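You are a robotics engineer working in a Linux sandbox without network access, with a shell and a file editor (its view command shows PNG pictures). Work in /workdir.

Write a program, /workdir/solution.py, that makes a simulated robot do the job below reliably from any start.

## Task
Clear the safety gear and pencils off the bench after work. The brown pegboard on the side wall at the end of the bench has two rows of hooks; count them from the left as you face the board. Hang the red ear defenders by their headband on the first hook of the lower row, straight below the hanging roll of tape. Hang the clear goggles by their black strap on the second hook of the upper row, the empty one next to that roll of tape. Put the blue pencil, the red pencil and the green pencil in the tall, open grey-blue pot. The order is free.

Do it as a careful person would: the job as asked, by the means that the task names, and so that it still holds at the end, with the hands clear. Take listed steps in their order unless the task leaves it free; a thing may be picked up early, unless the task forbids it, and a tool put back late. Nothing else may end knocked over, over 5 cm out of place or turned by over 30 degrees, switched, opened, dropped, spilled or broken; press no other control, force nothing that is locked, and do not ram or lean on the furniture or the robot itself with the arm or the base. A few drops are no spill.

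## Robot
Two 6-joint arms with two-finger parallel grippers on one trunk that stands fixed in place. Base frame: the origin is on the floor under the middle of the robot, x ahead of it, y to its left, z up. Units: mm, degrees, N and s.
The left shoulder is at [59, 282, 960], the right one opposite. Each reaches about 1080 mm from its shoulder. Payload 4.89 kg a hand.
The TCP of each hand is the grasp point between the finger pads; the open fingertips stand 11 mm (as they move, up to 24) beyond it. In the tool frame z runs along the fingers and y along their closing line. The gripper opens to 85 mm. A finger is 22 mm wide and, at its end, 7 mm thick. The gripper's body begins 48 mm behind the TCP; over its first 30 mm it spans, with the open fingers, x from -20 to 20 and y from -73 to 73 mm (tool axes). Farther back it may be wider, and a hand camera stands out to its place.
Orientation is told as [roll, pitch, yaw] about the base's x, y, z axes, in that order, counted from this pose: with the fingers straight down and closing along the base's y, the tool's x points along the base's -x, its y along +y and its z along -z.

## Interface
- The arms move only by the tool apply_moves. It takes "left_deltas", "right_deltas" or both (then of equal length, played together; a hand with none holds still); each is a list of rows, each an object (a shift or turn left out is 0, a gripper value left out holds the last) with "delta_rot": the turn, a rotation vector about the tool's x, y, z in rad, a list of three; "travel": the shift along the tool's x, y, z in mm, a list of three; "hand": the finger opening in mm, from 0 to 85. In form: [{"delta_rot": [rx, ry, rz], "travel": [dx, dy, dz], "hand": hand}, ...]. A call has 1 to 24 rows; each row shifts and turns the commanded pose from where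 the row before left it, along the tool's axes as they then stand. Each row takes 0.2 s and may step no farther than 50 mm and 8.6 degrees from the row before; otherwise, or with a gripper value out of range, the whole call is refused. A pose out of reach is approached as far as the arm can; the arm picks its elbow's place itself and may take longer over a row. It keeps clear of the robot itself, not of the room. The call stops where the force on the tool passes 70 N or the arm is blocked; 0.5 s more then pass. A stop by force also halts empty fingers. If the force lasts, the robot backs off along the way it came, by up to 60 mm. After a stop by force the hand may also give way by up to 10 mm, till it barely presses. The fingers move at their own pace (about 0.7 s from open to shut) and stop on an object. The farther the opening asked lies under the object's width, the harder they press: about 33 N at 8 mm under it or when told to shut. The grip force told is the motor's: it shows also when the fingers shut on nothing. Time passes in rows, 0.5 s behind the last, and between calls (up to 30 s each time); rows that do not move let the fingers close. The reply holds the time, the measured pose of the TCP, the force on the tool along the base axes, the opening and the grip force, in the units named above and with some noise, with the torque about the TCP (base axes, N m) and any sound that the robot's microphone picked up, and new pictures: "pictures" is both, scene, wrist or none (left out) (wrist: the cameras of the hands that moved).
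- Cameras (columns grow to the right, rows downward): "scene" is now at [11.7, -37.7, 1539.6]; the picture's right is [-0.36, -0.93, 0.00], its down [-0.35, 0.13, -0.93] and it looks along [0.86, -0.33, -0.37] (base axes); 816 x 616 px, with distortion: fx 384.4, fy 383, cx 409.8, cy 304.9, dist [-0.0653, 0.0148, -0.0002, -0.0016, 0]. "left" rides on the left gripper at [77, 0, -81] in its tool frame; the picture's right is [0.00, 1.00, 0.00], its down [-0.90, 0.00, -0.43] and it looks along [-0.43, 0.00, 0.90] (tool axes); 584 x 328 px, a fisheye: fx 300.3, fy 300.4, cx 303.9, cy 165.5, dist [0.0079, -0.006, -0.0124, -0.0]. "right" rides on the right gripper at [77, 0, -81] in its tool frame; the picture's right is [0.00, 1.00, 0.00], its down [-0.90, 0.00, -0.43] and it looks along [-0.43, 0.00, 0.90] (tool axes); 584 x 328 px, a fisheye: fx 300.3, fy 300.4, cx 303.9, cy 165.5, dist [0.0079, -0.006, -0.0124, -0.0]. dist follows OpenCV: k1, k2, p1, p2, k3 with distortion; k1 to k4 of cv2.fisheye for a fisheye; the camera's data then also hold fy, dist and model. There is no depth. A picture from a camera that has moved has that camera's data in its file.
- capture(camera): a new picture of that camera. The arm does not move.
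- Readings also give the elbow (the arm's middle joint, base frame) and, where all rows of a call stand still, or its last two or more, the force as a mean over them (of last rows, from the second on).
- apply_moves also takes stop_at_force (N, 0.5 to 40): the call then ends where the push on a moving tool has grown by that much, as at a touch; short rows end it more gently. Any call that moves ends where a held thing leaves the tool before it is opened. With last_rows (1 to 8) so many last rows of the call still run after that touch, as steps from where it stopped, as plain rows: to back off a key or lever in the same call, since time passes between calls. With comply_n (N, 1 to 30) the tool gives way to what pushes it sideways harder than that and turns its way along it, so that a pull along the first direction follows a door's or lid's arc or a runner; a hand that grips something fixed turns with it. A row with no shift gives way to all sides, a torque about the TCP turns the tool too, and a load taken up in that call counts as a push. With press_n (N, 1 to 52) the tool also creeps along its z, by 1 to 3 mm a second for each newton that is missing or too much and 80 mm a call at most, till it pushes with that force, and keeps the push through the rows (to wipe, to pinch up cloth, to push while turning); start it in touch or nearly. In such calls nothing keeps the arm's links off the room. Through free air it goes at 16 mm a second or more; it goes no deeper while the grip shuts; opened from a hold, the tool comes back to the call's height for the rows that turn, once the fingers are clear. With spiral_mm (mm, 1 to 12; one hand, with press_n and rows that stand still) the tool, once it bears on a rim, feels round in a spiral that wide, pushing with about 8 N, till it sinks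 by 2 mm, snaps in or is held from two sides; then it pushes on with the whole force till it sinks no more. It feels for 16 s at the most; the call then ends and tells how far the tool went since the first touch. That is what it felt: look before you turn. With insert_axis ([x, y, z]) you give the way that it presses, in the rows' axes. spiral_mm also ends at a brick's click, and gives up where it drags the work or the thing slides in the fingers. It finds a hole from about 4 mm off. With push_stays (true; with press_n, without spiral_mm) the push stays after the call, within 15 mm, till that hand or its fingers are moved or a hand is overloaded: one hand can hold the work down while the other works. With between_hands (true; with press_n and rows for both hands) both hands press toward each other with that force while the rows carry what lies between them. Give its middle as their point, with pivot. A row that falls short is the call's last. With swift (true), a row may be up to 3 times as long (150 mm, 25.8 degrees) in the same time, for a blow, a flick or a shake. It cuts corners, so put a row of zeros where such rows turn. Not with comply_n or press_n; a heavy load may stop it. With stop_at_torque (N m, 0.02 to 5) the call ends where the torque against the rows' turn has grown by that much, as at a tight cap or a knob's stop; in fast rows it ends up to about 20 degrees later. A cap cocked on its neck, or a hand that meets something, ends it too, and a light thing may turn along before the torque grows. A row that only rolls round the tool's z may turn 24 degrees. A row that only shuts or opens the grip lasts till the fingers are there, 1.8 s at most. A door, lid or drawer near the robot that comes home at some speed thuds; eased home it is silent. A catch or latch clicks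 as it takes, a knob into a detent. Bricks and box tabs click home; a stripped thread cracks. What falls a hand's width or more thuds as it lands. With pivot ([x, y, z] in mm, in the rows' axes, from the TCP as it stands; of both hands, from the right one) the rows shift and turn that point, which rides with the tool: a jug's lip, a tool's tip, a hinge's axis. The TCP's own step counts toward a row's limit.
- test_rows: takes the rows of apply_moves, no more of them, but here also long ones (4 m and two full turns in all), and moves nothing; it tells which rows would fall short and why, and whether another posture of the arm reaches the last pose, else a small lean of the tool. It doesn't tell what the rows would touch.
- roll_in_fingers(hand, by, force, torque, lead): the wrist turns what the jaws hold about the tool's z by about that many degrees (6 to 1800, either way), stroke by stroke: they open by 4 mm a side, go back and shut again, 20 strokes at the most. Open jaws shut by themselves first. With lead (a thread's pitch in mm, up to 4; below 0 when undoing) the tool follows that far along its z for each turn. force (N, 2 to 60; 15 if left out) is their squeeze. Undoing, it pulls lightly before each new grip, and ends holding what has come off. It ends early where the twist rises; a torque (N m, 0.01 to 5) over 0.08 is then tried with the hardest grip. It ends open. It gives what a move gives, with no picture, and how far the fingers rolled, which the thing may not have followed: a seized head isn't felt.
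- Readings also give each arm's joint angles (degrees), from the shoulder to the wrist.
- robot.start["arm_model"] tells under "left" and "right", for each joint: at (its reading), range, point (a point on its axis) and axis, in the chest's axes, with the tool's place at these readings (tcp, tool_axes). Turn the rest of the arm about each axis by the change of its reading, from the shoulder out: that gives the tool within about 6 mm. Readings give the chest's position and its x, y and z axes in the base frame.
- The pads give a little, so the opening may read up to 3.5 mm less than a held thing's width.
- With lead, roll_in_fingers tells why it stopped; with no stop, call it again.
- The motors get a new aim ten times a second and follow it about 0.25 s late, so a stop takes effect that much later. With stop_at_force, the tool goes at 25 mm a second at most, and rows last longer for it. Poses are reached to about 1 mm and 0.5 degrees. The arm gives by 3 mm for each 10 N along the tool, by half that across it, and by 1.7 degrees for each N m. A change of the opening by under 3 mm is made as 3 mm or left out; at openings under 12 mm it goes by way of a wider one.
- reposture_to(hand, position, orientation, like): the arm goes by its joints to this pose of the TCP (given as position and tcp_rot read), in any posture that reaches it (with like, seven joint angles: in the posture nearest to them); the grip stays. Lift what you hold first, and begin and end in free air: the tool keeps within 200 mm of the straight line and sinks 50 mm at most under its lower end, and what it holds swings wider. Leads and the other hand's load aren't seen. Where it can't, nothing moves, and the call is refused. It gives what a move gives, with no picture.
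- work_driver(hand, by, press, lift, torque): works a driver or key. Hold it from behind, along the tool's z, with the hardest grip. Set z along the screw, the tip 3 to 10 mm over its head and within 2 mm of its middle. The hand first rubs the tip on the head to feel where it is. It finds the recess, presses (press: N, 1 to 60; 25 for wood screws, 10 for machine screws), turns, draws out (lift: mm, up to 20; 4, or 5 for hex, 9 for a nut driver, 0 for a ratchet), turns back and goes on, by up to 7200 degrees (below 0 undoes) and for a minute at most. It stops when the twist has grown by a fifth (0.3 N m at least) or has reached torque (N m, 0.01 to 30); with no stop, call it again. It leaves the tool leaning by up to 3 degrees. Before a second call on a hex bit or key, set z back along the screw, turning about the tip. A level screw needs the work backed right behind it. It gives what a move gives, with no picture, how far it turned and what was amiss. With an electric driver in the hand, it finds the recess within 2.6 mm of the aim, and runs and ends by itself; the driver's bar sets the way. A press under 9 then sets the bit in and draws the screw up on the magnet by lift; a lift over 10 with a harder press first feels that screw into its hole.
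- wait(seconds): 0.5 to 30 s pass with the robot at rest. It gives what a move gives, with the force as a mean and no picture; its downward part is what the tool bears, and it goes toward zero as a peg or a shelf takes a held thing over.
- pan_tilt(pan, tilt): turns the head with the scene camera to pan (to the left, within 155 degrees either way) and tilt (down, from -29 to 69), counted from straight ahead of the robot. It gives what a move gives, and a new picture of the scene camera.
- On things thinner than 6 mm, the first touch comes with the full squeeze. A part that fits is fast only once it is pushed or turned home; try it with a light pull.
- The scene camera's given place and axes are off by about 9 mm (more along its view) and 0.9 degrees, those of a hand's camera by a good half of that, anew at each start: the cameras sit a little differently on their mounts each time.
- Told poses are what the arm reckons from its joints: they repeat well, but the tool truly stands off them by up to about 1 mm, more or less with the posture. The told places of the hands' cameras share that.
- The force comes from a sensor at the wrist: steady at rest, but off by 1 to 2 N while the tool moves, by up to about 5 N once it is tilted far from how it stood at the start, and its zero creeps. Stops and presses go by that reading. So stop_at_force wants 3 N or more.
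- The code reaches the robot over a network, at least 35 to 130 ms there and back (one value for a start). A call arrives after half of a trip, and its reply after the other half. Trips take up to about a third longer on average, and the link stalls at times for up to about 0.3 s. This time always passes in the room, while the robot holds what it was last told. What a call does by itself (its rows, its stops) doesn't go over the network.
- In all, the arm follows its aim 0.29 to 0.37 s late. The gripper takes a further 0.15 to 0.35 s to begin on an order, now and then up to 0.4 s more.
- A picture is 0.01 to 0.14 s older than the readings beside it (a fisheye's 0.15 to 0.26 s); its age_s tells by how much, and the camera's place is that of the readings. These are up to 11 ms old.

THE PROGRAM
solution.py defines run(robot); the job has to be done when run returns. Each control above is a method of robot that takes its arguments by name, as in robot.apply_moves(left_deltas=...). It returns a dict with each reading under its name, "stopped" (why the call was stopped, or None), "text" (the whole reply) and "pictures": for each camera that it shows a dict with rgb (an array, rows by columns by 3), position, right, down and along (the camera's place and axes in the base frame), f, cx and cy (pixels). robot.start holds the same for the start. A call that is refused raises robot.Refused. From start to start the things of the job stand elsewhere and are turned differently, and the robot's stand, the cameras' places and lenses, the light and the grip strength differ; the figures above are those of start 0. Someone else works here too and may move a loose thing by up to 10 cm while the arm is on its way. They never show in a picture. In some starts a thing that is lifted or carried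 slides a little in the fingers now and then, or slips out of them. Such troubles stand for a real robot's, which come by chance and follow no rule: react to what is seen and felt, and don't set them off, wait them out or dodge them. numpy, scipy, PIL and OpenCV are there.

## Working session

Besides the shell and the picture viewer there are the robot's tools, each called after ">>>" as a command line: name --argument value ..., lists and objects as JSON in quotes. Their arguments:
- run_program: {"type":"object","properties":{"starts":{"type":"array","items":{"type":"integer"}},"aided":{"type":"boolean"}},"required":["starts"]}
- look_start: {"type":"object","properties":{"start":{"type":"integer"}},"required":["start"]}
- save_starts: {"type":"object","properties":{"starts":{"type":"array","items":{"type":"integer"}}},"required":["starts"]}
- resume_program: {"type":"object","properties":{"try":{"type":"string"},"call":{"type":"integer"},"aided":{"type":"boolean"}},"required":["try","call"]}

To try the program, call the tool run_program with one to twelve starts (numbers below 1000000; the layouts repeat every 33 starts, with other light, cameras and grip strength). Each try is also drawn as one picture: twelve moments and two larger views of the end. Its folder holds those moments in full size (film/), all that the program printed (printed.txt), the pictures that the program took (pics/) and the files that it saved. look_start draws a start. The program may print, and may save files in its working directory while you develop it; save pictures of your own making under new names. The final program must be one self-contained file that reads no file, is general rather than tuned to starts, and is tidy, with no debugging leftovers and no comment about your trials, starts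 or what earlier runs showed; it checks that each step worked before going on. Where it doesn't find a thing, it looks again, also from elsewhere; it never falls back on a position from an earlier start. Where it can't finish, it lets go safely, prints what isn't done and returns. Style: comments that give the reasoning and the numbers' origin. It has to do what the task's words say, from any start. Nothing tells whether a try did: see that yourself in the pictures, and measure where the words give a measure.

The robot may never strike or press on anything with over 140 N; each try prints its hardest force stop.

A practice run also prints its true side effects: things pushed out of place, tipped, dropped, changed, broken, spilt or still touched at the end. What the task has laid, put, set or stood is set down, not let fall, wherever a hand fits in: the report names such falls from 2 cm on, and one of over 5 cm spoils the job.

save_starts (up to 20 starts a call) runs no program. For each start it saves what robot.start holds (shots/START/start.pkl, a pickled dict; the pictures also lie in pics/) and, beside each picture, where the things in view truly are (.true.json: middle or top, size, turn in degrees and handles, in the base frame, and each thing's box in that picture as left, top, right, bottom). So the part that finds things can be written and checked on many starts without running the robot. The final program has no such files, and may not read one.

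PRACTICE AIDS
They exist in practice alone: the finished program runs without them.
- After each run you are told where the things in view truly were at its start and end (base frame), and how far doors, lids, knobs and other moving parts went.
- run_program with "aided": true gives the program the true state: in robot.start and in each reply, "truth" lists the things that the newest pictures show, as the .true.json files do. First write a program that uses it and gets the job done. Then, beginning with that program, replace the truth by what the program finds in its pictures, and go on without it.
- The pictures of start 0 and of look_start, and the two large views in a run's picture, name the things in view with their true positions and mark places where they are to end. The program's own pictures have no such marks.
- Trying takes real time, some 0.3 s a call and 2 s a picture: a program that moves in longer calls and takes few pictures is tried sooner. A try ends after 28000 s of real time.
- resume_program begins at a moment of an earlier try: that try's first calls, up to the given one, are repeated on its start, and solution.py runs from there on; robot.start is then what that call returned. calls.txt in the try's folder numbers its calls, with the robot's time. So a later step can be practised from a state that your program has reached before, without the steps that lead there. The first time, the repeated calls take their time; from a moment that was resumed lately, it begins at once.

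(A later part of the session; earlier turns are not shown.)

View /workdir/pics/s.png

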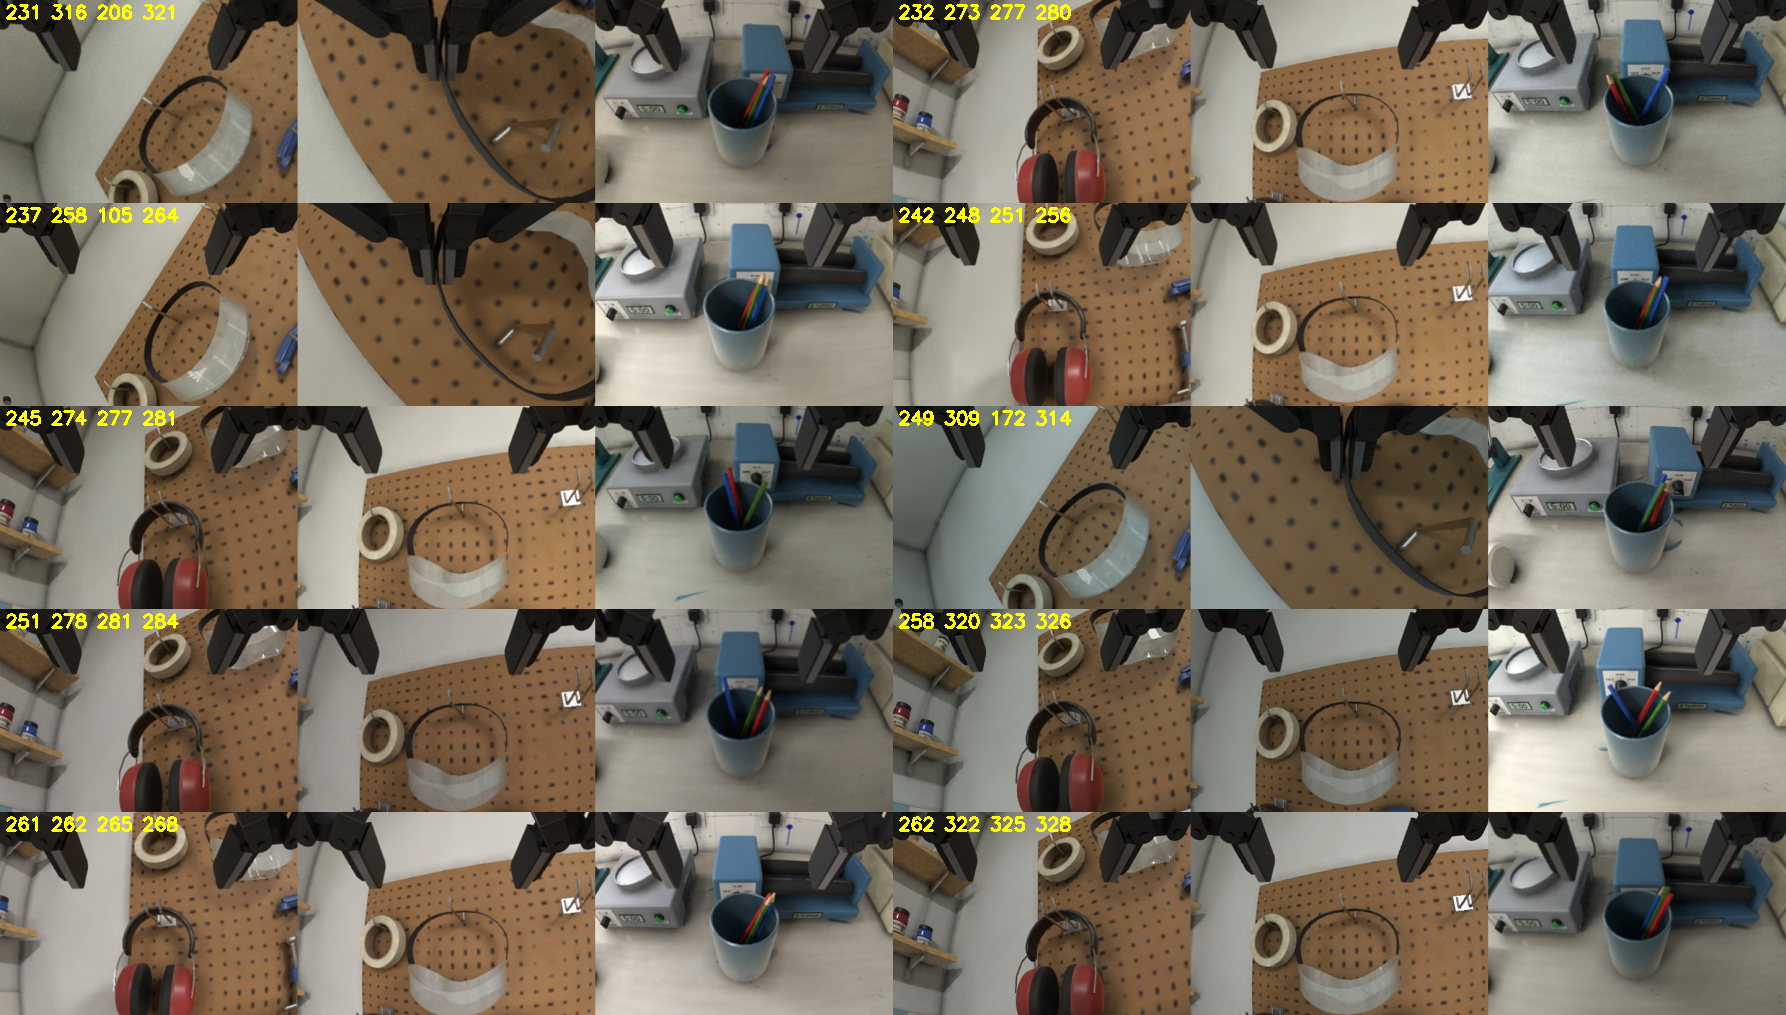

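View /workdir/runs/028_start231/film.png

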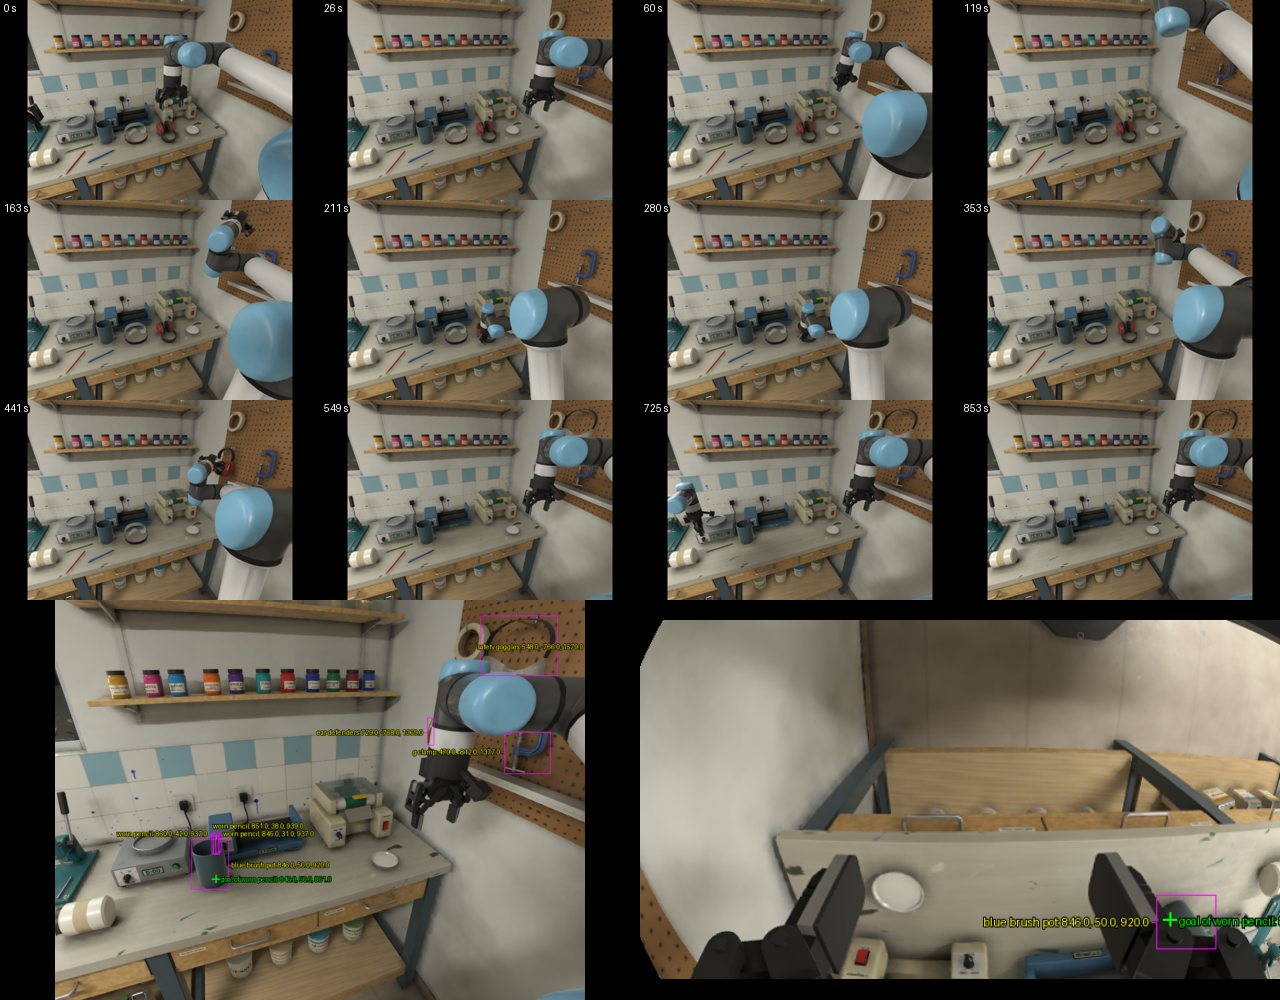

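View /workdir/runs/028_start249/film.png

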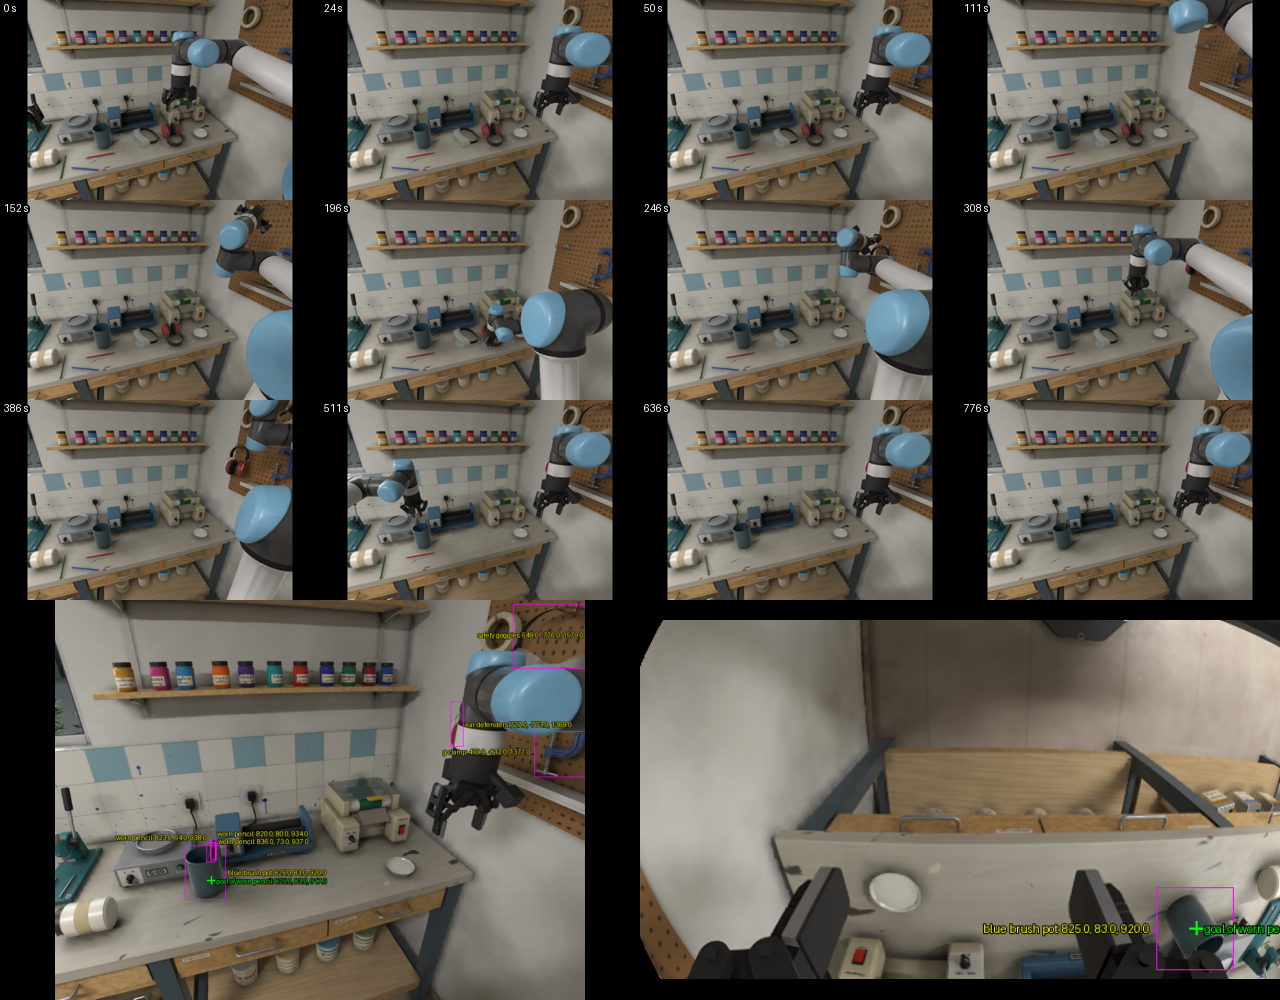

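View /workdir/runs/028_start237/film.png

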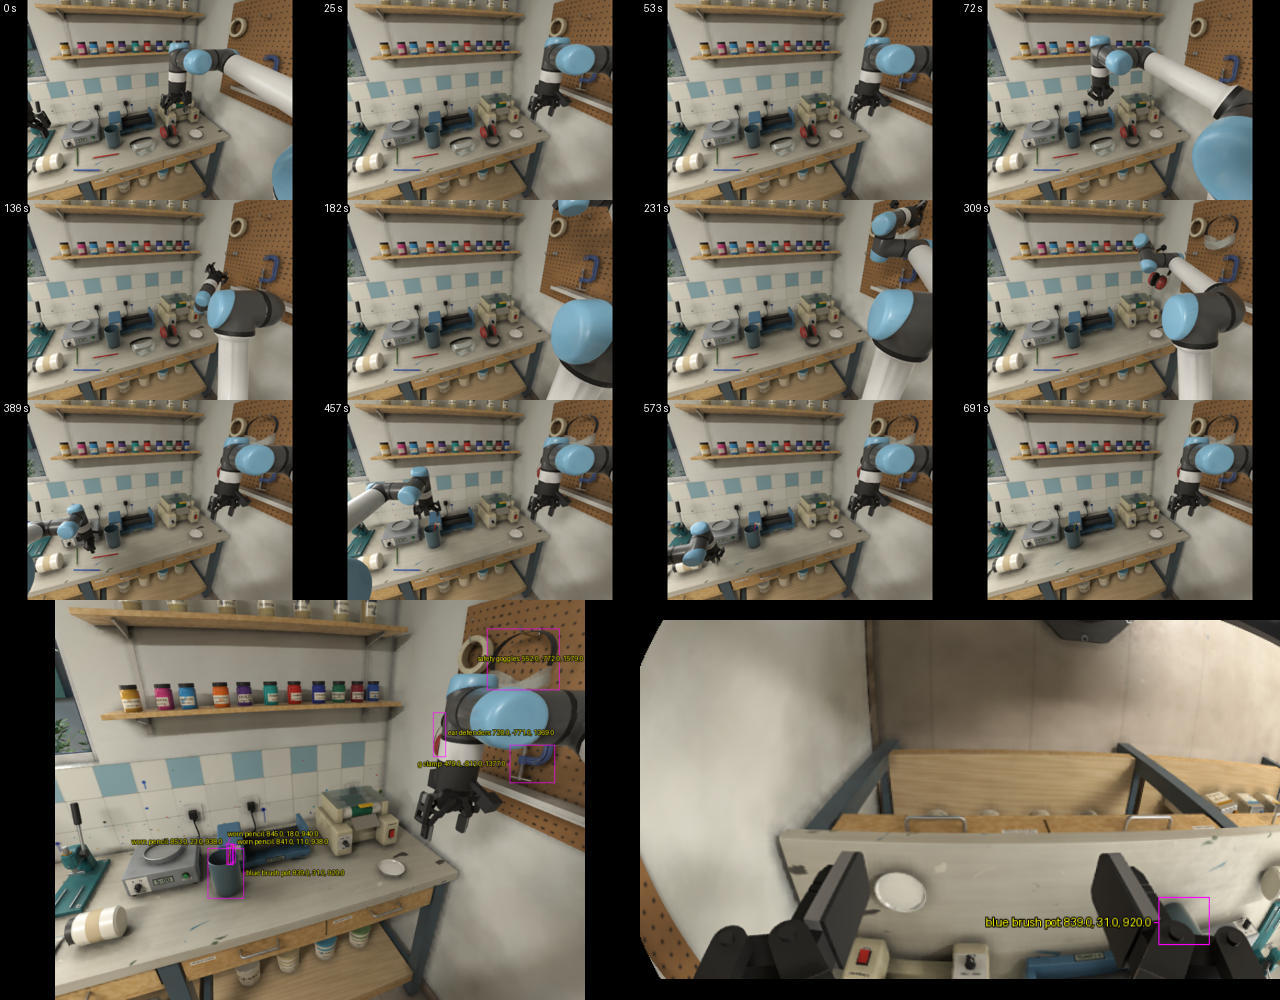

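```bash
cd /workdir && sed -n 1,420p solution.py
```

```text
"""Hang the ear defenders and the goggles on the pegboard; stand three pencils in the pot.

Plan: calibrate both hand cameras on their own fingertips, map the bench by stereo, find the two
hooks, then pick and place one thing at a time. Each thing is found again just before it is
gripped, each placing is felt and then looked at, and what failed is tried again.
Units: mm, degrees and N, in the base frame unless said otherwise.
"""
import functools
import itertools

import cv2
import numpy as np
from scipy import ndimage
from scipy.optimize import minimize
from scipy.spatial import ConvexHull, cKDTree
from scipy.spatial.transform import Rotation

X, Y, Z = np.eye(3)


class Failed(Exception):
    """A step did not work; the text tells which."""


# ---------------------------------------------------------------- geometry

def unit(v):
    v = np.asarray(v, float)
    return v / np.linalg.norm(v, axis=-1, keepdims=True)


def turn(axis, degrees):
    return cv2.Rodrigues(unit(axis) * np.radians(degrees))[0]


def heading(azimuth, elevation=0.0):
    a, e = np.radians([azimuth, elevation])
    return np.array([np.cos(a) * np.cos(e), np.sin(a) * np.cos(e), np.sin(e)])


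def axes_from(z, x):
    """Right-handed axes (columns) with this z, and their x as near to the given x as can be."""
    z = unit(z)
    x = unit(x - z * (x @ z))
    return np.column_stack([x, np.cross(z, x), z])


def grid(*ranges):
    return np.stack(np.meshgrid(*ranges, indexing="ij"), -1).reshape(-1, len(ranges)).astype(float)


def maximise(score, start, steps):
    """Local search from start; steps give the scale of each variable."""
    start = np.asarray(start, float)
    simplex = np.vstack([np.zeros(len(start)), np.eye(len(start))])
    found = minimize(lambda v: -score(start + v * steps), simplex[0], method="Nelder-Mead",
                     options=dict(initial_simplex=simplex, xatol=0.03, fatol=1e-4))
    return start + found.x * steps, -found.fun


class Pose:
    """A place p and axes R (columns). pose(points) maps from its frame; a * b chains two."""

    def __init__(self, p, R):
        self.p, self.R = np.asarray(p, float), np.asarray(R, float)

    def __call__(self, points):
        return np.asarray(points, float) @ self.R.T + self.p

    def __mul__(self, other):
        return Pose(self(other.p), self.R @ other.R)

    def inverse(self):
        return Pose(-self.R.T @ self.p, self.R.T)

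    def shifted(self, by):
        return Pose(self.p + by, self.R)

    def backed(self, by):
        """Drawn back along its own z."""
        return self.shifted(-by * self.R[:, 2])

    def nudged(self, change):
        """Shifted along, then turned about, its own axes: six numbers."""
        return self * Pose(change[:3], cv2.Rodrigues(np.radians(change[3:]))[0])

    def gap(self, other):
        """Distance and angle to another pose."""
        cosine = (np.trace(self.R.T @ other.R) - 1) / 2
        return np.linalg.norm(self.p - other.p), np.degrees(np.arccos(np.clip(cosine, -1, 1)))

    def toward(self, other, share):
        swing = Rotation.from_matrix(self.R.T @ other.R).as_rotvec()
        return Pose(self.p + share * (other.p - self.p), self.R @ cv2.Rodrigues(swing * share)[0])


DOWN = np.diag([-1.0, 1.0, -1.0])    # tool axes at roll = pitch = yaw = 0
# The hand camera in the tool frame (robot's data); its axes are the picture's right, down, along.
HAND_CAMERA = Pose([77, 0, -81], axes_from([-0.43, 0, 0.90], Y))


def aim_camera(eye, along, top):
    """The tool pose that puts its camera at eye, looking along, the picture's top toward top."""
    return Pose(eye, axes_from(along, np.cross(along, top))) * HAND_CAMERA.inverse()


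# ---------------------------------------------------------------- gripper shape

PAD_HALF = 11.0    # a finger is 22 mm wide


def tip_reach(opening):
    """The fingertips swing on an arc: 11 mm beyond the TCP when open, 24 mm when shut."""
    return 24.0 - 13.0 * (max(opening - 10.0, 0.0) / 75.0) ** 2


def finger_boxes(opening):
    """Boxes (low corner, high corner; tool frame) round pad, finger back and links of each side."""
    inner, tip = opening / 2, tip_reach(opening)
    boxes = [((-PAD_HALF, inner, tip - 38), (PAD_HALF, inner + 8, tip)),
             ((-8, inner, tip - 38), (8, inner + 15, tip - 10)),
             ((-15, inner, -48), (15, inner + 28, tip - 38)),
             ((-20, 0, -78), (20, 63 + opening / 8.5, -48))]
    boxes = np.array(boxes, float)
    return np.vstack([boxes, boxes * [1, -1, 1]])


# Behind the palm, from pictures: the round wrist (three boxes), a housing and the camera's stalk.
WRIST_BOXES = np.array([((-39, -20, -242), (39, 20, -78)), ((-20, -39, -242), (20, 39, -78)),
                        ((-31, -31, -242), (31, 31, -78)), ((-62, -18, -115), (-30, 18, -78)),
                        ((35, -16, -116), (100, 16, -72))], float)


def hand_boxes(opening):
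    return np.vstack([finger_boxes(opening), WRIST_BOXES])


def box_corners(boxes):
    """The eight corners of each box, in one list."""
    low, high = np.reshape(boxes, (-1, 2, 1, 3)).swapaxes(0, 1)
    return (low + (high - low) * grid([0, 1], [0, 1], [0, 1])).reshape(-1, 3)


def hand_gap(points, tool, opening, far=40.0):
    """The least distance, up to far, from the points to the hand; below 0 if one is inside it."""
    boxes, local = hand_boxes(opening), tool.inverse()(points)
    local = local[((local > boxes.min((0, 1)) - far) & (local < boxes.max((0, 1)) + far)).all(1)]
    beyond = np.abs(local[:, None] - boxes.mean(1)) - np.ptp(boxes, axis=1) / 2
    return (np.linalg.norm(np.maximum(beyond, 0), axis=2) + np.minimum(beyond.max(2), 0)).min(initial=far)


# ---------------------------------------------------------------- cameras

class View:
    """A hand camera's picture. mount corrects its told place; tool and opening mask the fingers."""

    def __init__(self, picture, mount, tool, opening):
        self.rgb = np.asarray(picture["rgb"], np.float32)
        axes = np.column_stack([picture["right"], picture["down"], picture["along"]])
        self.told = Pose(picture["position"], Rotation.from_matrix(axes).as_matrix())
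        self.pose, self.tool = self.told.nudged(mount), tool
        self.K = np.array([[picture["f"], 0, picture["cx"]], [0, picture["fy"], picture["cy"]], [0, 0, 1.0]])
        self.dist = np.asarray(picture["dist"], float)
        # Log brightness: its differences do not depend on the exposure.
        self.shade = np.log(self.rgb.max(2) + 10)
        # The pixels to be used. The lens's image circle ends a little over one focal length out.
        self.open = np.zeros(self.shade.shape, np.uint8)
        cv2.circle(self.open, (int(picture["cx"]), int(picture["cy"])), int(picture["f"]), 1, -1)
        for box in finger_boxes(opening):
            self.hide(tool(box_corners(box)))

    def hide(self, corners):
        """Marks what a convex body covers, and 3 px round it, as not to be used."""
        hull = cv2.convexHull(np.round(self.project(corners)).astype(np.int32))
        cv2.fillConvexPoly(self.open, hull, 0)
        cv2.polylines(self.open, [hull], True, 0, 6)

    def project(self, points, pose=None):
        """Pixels of the points by OpenCV's fisheye model, optionally from another camera pose."""
        pose, d = pose or self.pose, self.dist
        x, y, z = np.moveaxis((points - pose.p) @ pose.R, -1, 0)
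        r = np.hypot(x, y) + 1e-9
        t = np.minimum(np.arctan2(r, z), 1.4)    # beyond this the polynomial would fold back
        t2 = t * t
        k = t * (1 + t2 * (d[0] + t2 * (d[1] + t2 * (d[2] + t2 * d[3])))) / r
        return np.stack([self.K[0, 0] * k * x + self.K[0, 2], self.K[1, 1] * k * y + self.K[1, 2]], -1)

    def rays(self, pixels):
        flat = cv2.fisheye.undistortPoints(np.asarray(pixels, float).reshape(-1, 1, 2), self.K, self.dist)[:, 0]
        return unit(np.column_stack([flat, np.ones(len(flat))]) @ self.pose.R.T)

    def sees(self, pixels):
        return sample(self.open, pixels, cv2.BORDER_CONSTANT) > 0


def sample(image, pixels, border=cv2.BORDER_REPLICATE):
    """The image at pixel places of any shape (laid out in rows, as cv2.remap wants them)."""
    shape, count = pixels.shape[:-1], pixels[..., 0].size
    rows = np.zeros((-(-count // 256) * 256, 2), np.float32)
    rows[:count] = pixels.reshape(-1, 2)
    values = cv2.remap(image, rows.reshape(-1, 256, 2), None, cv2.INTER_LINEAR, borderMode=border)
    return values.reshape((-1,) + image.shape[2:])[:count].reshape(shape + image.shape[2:])


def blur(image, sigma):
    return cv2.GaussianBlur(image, (0, 0), sigma)


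def normals_of(tangents):
    return unit(tangents + 1e-9)[..., ::-1] * [1, -1]


# Straight pieces of one fully open finger's outline as its camera sees it (tool frame): the pad's
# end, its far edge, the finger's back, the tip and the knuckle.
FINGER_EDGES = np.array([[(8, 42.6, 11.3), (-6, 42.6, 11.3)], [(-10.2, 42.6, 4), (-10.2, 42.6, -23)],
                         [(6.5, 57, -2), (6.5, 57, -19)], [(11, 46, 10), (11, 43, 10)],
                         [(13.5, 52, -28), (13.5, 55, -30)]])


def calibrate(views):
    """How a hand camera sits off its told place, from the dark open fingers against the room.

    Shift and roll are found. What is left, about 0.5 degrees of tilt, is then nil at the
    fingertips and 1 mm at twice their distance.
    """
    view = views[0]
    shade = np.log(np.mean([v.rgb.mean(2) for v in views], 0) + 10)
    share = np.linspace(0, 1, 6)[:, None, None]
    ends = [(FINGER_EDGES[:, 0] * (1 - s) + FINGER_EDGES[:, 1] * s).reshape(-1, 3)
            for s in (share, share + 0.01)]
    points, ahead = (np.vstack([e, e * [1, -1, 1]]) for e in ends)
    inside = view.tool(np.sign(points) * [0, 45, 0] - 12 * Z)
    points, pixels = view.tool(points), view.project(view.tool(points))
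    out = normals_of(view.project(view.tool(ahead)) - pixels)
    out *= np.sign(((pixels - view.project(inside)) * out).sum(1))[:, None]

    def contrast(image, at, reach):
        return np.tanh(2 * (sample(image, at + reach * out) - sample(image, at - reach * out))).mean(-1)

    # Three times the stated error: 12 mm across the view, more along it.
    shifts = grid(np.arange(-12, 13), np.arange(-12, 13), np.arange(-20, 21, 2))
    soft, sharp = blur(shade, 1.5), blur(shade, 0.8)
    rough = np.hstack([contrast(soft, view.project(points - (part @ view.told.R.T)[:, None]), 2.5)
                       for part in np.array_split(shifts, 10)])

    def mount(v):
        return np.r_[v[:3], 0, 0, v[3]]

    best, _ = maximise(lambda v: contrast(sharp, view.project(points, view.told.nudged(mount(v))), 1.0),
                       np.r_[shifts[rough.argmax()], 0], np.array([0.7, 0.7, 1.5, 0.5]))
    return mount(best)


# ---------------------------------------------------------------- stereo map of the bench

@functools.lru_cache(maxsize=2)
def stereo_points(views):
    """3-D points on edges and texture, from views that differ only by shifts across their axis.

    All are redrawn as pinhole pictures with the same axes; a depth is then a plain shift between
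    two of them, and the depth at which the neighbours match best is taken.
    """
    R, focal, (width, height) = views[0].pose.R, 290.0, (600, 370)
    rows, cols = np.mgrid[:height, :width]
    centre = np.array([width / 2, height / 2 + 10])
    rays = np.dstack([(cols - centre[0]) / focal, (rows - centre[1]) / focal, np.ones(rows.shape)]) @ R.T
    window, flat = (7, 7), []
    for view in views:
        pixels = view.project(view.pose.p + rays)
        image = blur(sample(np.log(view.rgb.mean(2) + 20), pixels), 0.8)
        image -= blur(image, 3)
        # Contrast is levelled, down to a floor of 2 % that keeps the grain from matching.
        image /= np.sqrt(cv2.blur(image * image, window) + 0.02 ** 2)
        flat.append(image * cv2.erode(view.sees(pixels).astype(np.uint8), np.ones((5, 5))))
    energy = [np.sqrt(cv2.blur(image * image, window) + 0.03) for image in flat]
    nearness = np.linspace(1 / 800, 1 / 280, 130)    # about a pixel a step at the longest baseline
    match = np.empty((len(nearness), height, width), np.int16)    # in 1 / 10000, to spare memory
    clouds = []
    for ref, view in enumerate(views):
        offsets = [(view.pose.p - other.pose.p) @ R for other in views]
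        neighbours = np.argsort(np.linalg.norm(offsets, axis=1))[1:5]
        for k, near in enumerate(nearness):
            scores = []
            for i in neighbours:
                warp = np.column_stack([np.eye(2), -focal * near * offsets[i][:2]])
                image = cv2.warpAffine(flat[i], warp, (width, height))
                scale = cv2.warpAffine(energy[i], warp, (width, height), borderValue=1)
                scores.append(cv2.blur(flat[ref] * image, window) / (scale * energy[ref]))
            # The worst neighbour is left out: the point may be hidden from it.
            mean = (sum(scores) - np.minimum.reduce(scores)) / (len(scores) - 1)
            match[k] = 7000 * mean + 3000 * cv2.blur(mean, (15, 15))
        best = np.array([match[:, row].argmax(0) for row in range(height)])
        inner = np.clip(best, 1, len(nearness) - 2)
        before, top, after = (match[inner + step, rows, cols] / 1e4 for step in (-1, 0, 1))
        fine = inner + np.clip((after - before) / (2 * (2 * top - before - after) + 1e-6), -1, 1)
        for step in range(-4, 5):    # with the peak struck out, the best of the rest is its rival
            match[np.clip(best + step, 0, len(nearness) - 1), rows, cols] = 0
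        sure = (top > 0.42) & (top - match.max(0) / 1e4 > 0.06) & (np.abs(flat[ref]) > 0.4) & (best == inner)
        depth = 1 / np.interp(fine[sure], np.arange(len(nearness)), nearness)
        clouds.append(view.pose.p + rays[sure] * depth[:, None])
    # A point counts when two more views have found points of their own within 5 mm of it.
    trees = [cKDTree(cloud) for cloud in clouds]
    return np.vstack([cloud[sum(tree.query(cloud, k=2, distance_upper_bound=5)[0][:, 1] < 5
                                for tree in trees) >= 3] for cloud in clouds])


def bench_height(points):
    """Stains, pencils and the bench's own edge make its top the commonest height."""
    counts, edges = np.histogram(points[:, 2], np.arange(600, 1100, 1.0))
    level = edges[ndimage.gaussian_filter1d(counts.astype(float), 2).argmax()] + 0.5
    return float(np.median(points[np.abs(points[:, 2] - level) < 4, 2]))


def standing_obstacles(points, bench, known):
    """What else stands on the bench, as columns of points 6 mm apart down to its top.

    known lists the point sets of the things that will move; whatever lies on them is dropped.
    So are false matches: clumps that are tiny, or small and afloat.
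    """
    points = points[points[:, 2] > bench + 12]
    for shape in known:
        beside = np.any([points[:, :2] @ side[:2] + side[2] > 16 for side in ConvexHull(shape[:, :2]).equations], 0)
        points = points[beside | (points[:, 2] > shape[:, 2].max() + 25)]
    corner = np.r_[points[:, :2].min(0), bench]
    cells = np.unique(np.round((points - corner) / 6).astype(int), axis=0)
    filled = np.zeros(cells.max(0) + 1, bool)
    filled[tuple(cells.T)] = True
    labels, count = ndimage.label(filled, np.ones((3, 3, 3)))
    label = labels[tuple(cells.T)]
    size, lowest = np.bincount(label), ndimage.minimum(cells[:, 2], label, np.arange(count + 1))
    filled[tuple(cells.T)] = ((size > 60) & (lowest < 6) | (size > 200))[label]
    solid = np.maximum.accumulate(filled[..., ::-1], axis=2)[..., ::-1]
    return corner + 6.0 * np.argwhere(solid & ~ndimage.binary_erosion(solid, iterations=2))


# ---------------------------------------------------------------- pegboard and hooks

def brown(view):
    red, green, blue = np.moveaxis(blur(view.rgb, 1.0) + 5, -1, 0)
    return ((red > 1.5 * blue) & (red > 1.15 * green) & (green > 1.1 * blue)).astype(np.float32)


def find_board(views):
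    """The pegboard's frame: x to the right as one faces it, y into it, z up.

    It is the upright plane on which the holes that the first view shows fall on those of the
    others. Unequal baselines rule out the matches that are one hole off.
    """
    first, disc = views[0], np.ones((9, 9), np.uint8)
    inside = cv2.erode(cv2.morphologyEx(brown(first), cv2.MORPH_CLOSE, disc) * first.open, disc)
    count, labels, stats, _ = cv2.connectedComponentsWithStats(inside.astype(np.uint8))
    if count < 2 or stats[1:, 4].max() < 5000:
        raise Failed("no pegboard in view")
    pixels = np.argwhere(labels == 1 + stats[1:, 4].argmax())[::11, ::-1].astype(float)
    rays = first.rays(pixels)
    middle = unit(rays.mean(0))

    def frame(v):
        into = heading(v[1])
        return Pose((first.pose.p + v[0] * middle), np.column_stack([np.cross(into, Z), into, Z]))

    def agreement(v, spots):
        board = frame(v)
        points = first.pose.p + rays * (v[0] * (middle @ board.R[:, 1]) / (rays @ board.R[:, 1]))[:, None]
        mine, total = sample(spots[0], pixels), 0.0
        for view, image in zip(views[1:], spots[1:]):
            at = view.project(points)
            other = sample(image, at) * view.sees(at)
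            total += mine @ other / (np.linalg.norm(mine) * np.linalg.norm(other) + 1e-6)
        return total / (len(views) - 1)

    def holes(sigma):
        return [np.clip(blur(v.shade, sigma) - blur(v.shade, 3 * sigma), -0.1, 0.1) for v in views]

    rough, sharp = holes(2.0), holes(1.2)
    # The side wall is on the robot's right, at most 20 degrees off square.
    start = max(grid(np.arange(250, 800, 8), np.arange(-110, -69, 2)), key=lambda v: agreement(v, rough))
    best, score = maximise(lambda v: agreement(v, sharp), start, np.array([3, 1]))
    if score < 0.25:
        raise Failed("the pegboard's holes do not match between views")
    return frame(best)


def find_tape(views, board):
    """The middle of the roll of tape (board frame): a pale ring, 76 and 112 mm across, round brown."""
    places = grid(np.arange(-450, 450, 4), [-25], np.arange(-350, 350, 4))
    angles = np.radians(np.arange(0, 360, 15))
    circle = np.column_stack([np.cos(angles), 0 * angles, np.sin(angles)])
    score = np.zeros(len(places))
    for view in views:
        image = blur(brown(view), 2)
        for (radius, weight), spoke in itertools.product(((12, 1.0), (47, -1.5), (75, 0.5)), circle):
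            at = view.project(board(places + radius * spoke))
            score += weight * np.where(view.sees(at), sample(image, at), 0.5) / (len(views) * len(circle))
    if score.max() < 1.0:    # the roll gives 1.3, the board's edge up to 0.8
        raise Failed("no roll of tape on the pegboard")
    return places[score.argmax()] * [1, 0, 1]


class Hook:
    """A wire hook. Its frame is the board's, moved to where the stem would meet the board."""

    WIRE = 2.3               # its radius
    SEAT, BED = 45.0, 7.0    # where a band is to rest: out from the board, and over the root
    # Measured on pictures: the back wire's top, the root, the knee and the upturned tip's end.
    BACK, ROOT, KNEE, TIP = np.array([(0, -5, 16), (0, -5, 0), (0, -77, 2), (0, -85, 21)], float)
    PLATE = np.array([16.5, 0, 13]), np.array([0, -2, 8])    # a double hook's: half size, middle

    def __init__(self, prongs):
        self.prongs, self.pose = prongs, None

    def wires(self):
        """Each straight piece as (start, end, whether it is the stem)."""
        return [(a + x * X, b + x * X, stem) for x in self.prongs for a, b, stem in
                ((self.ROOT, self.BACK, False), (self.ROOT, self.KNEE, True), (self.KNEE, self.TIP, False))]

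    def points(self):
        return self.pose(np.vstack([np.linspace(a, b, 16) for a, b, _ in self.wires()]))

    def scores(self, views, images, board, places):
```

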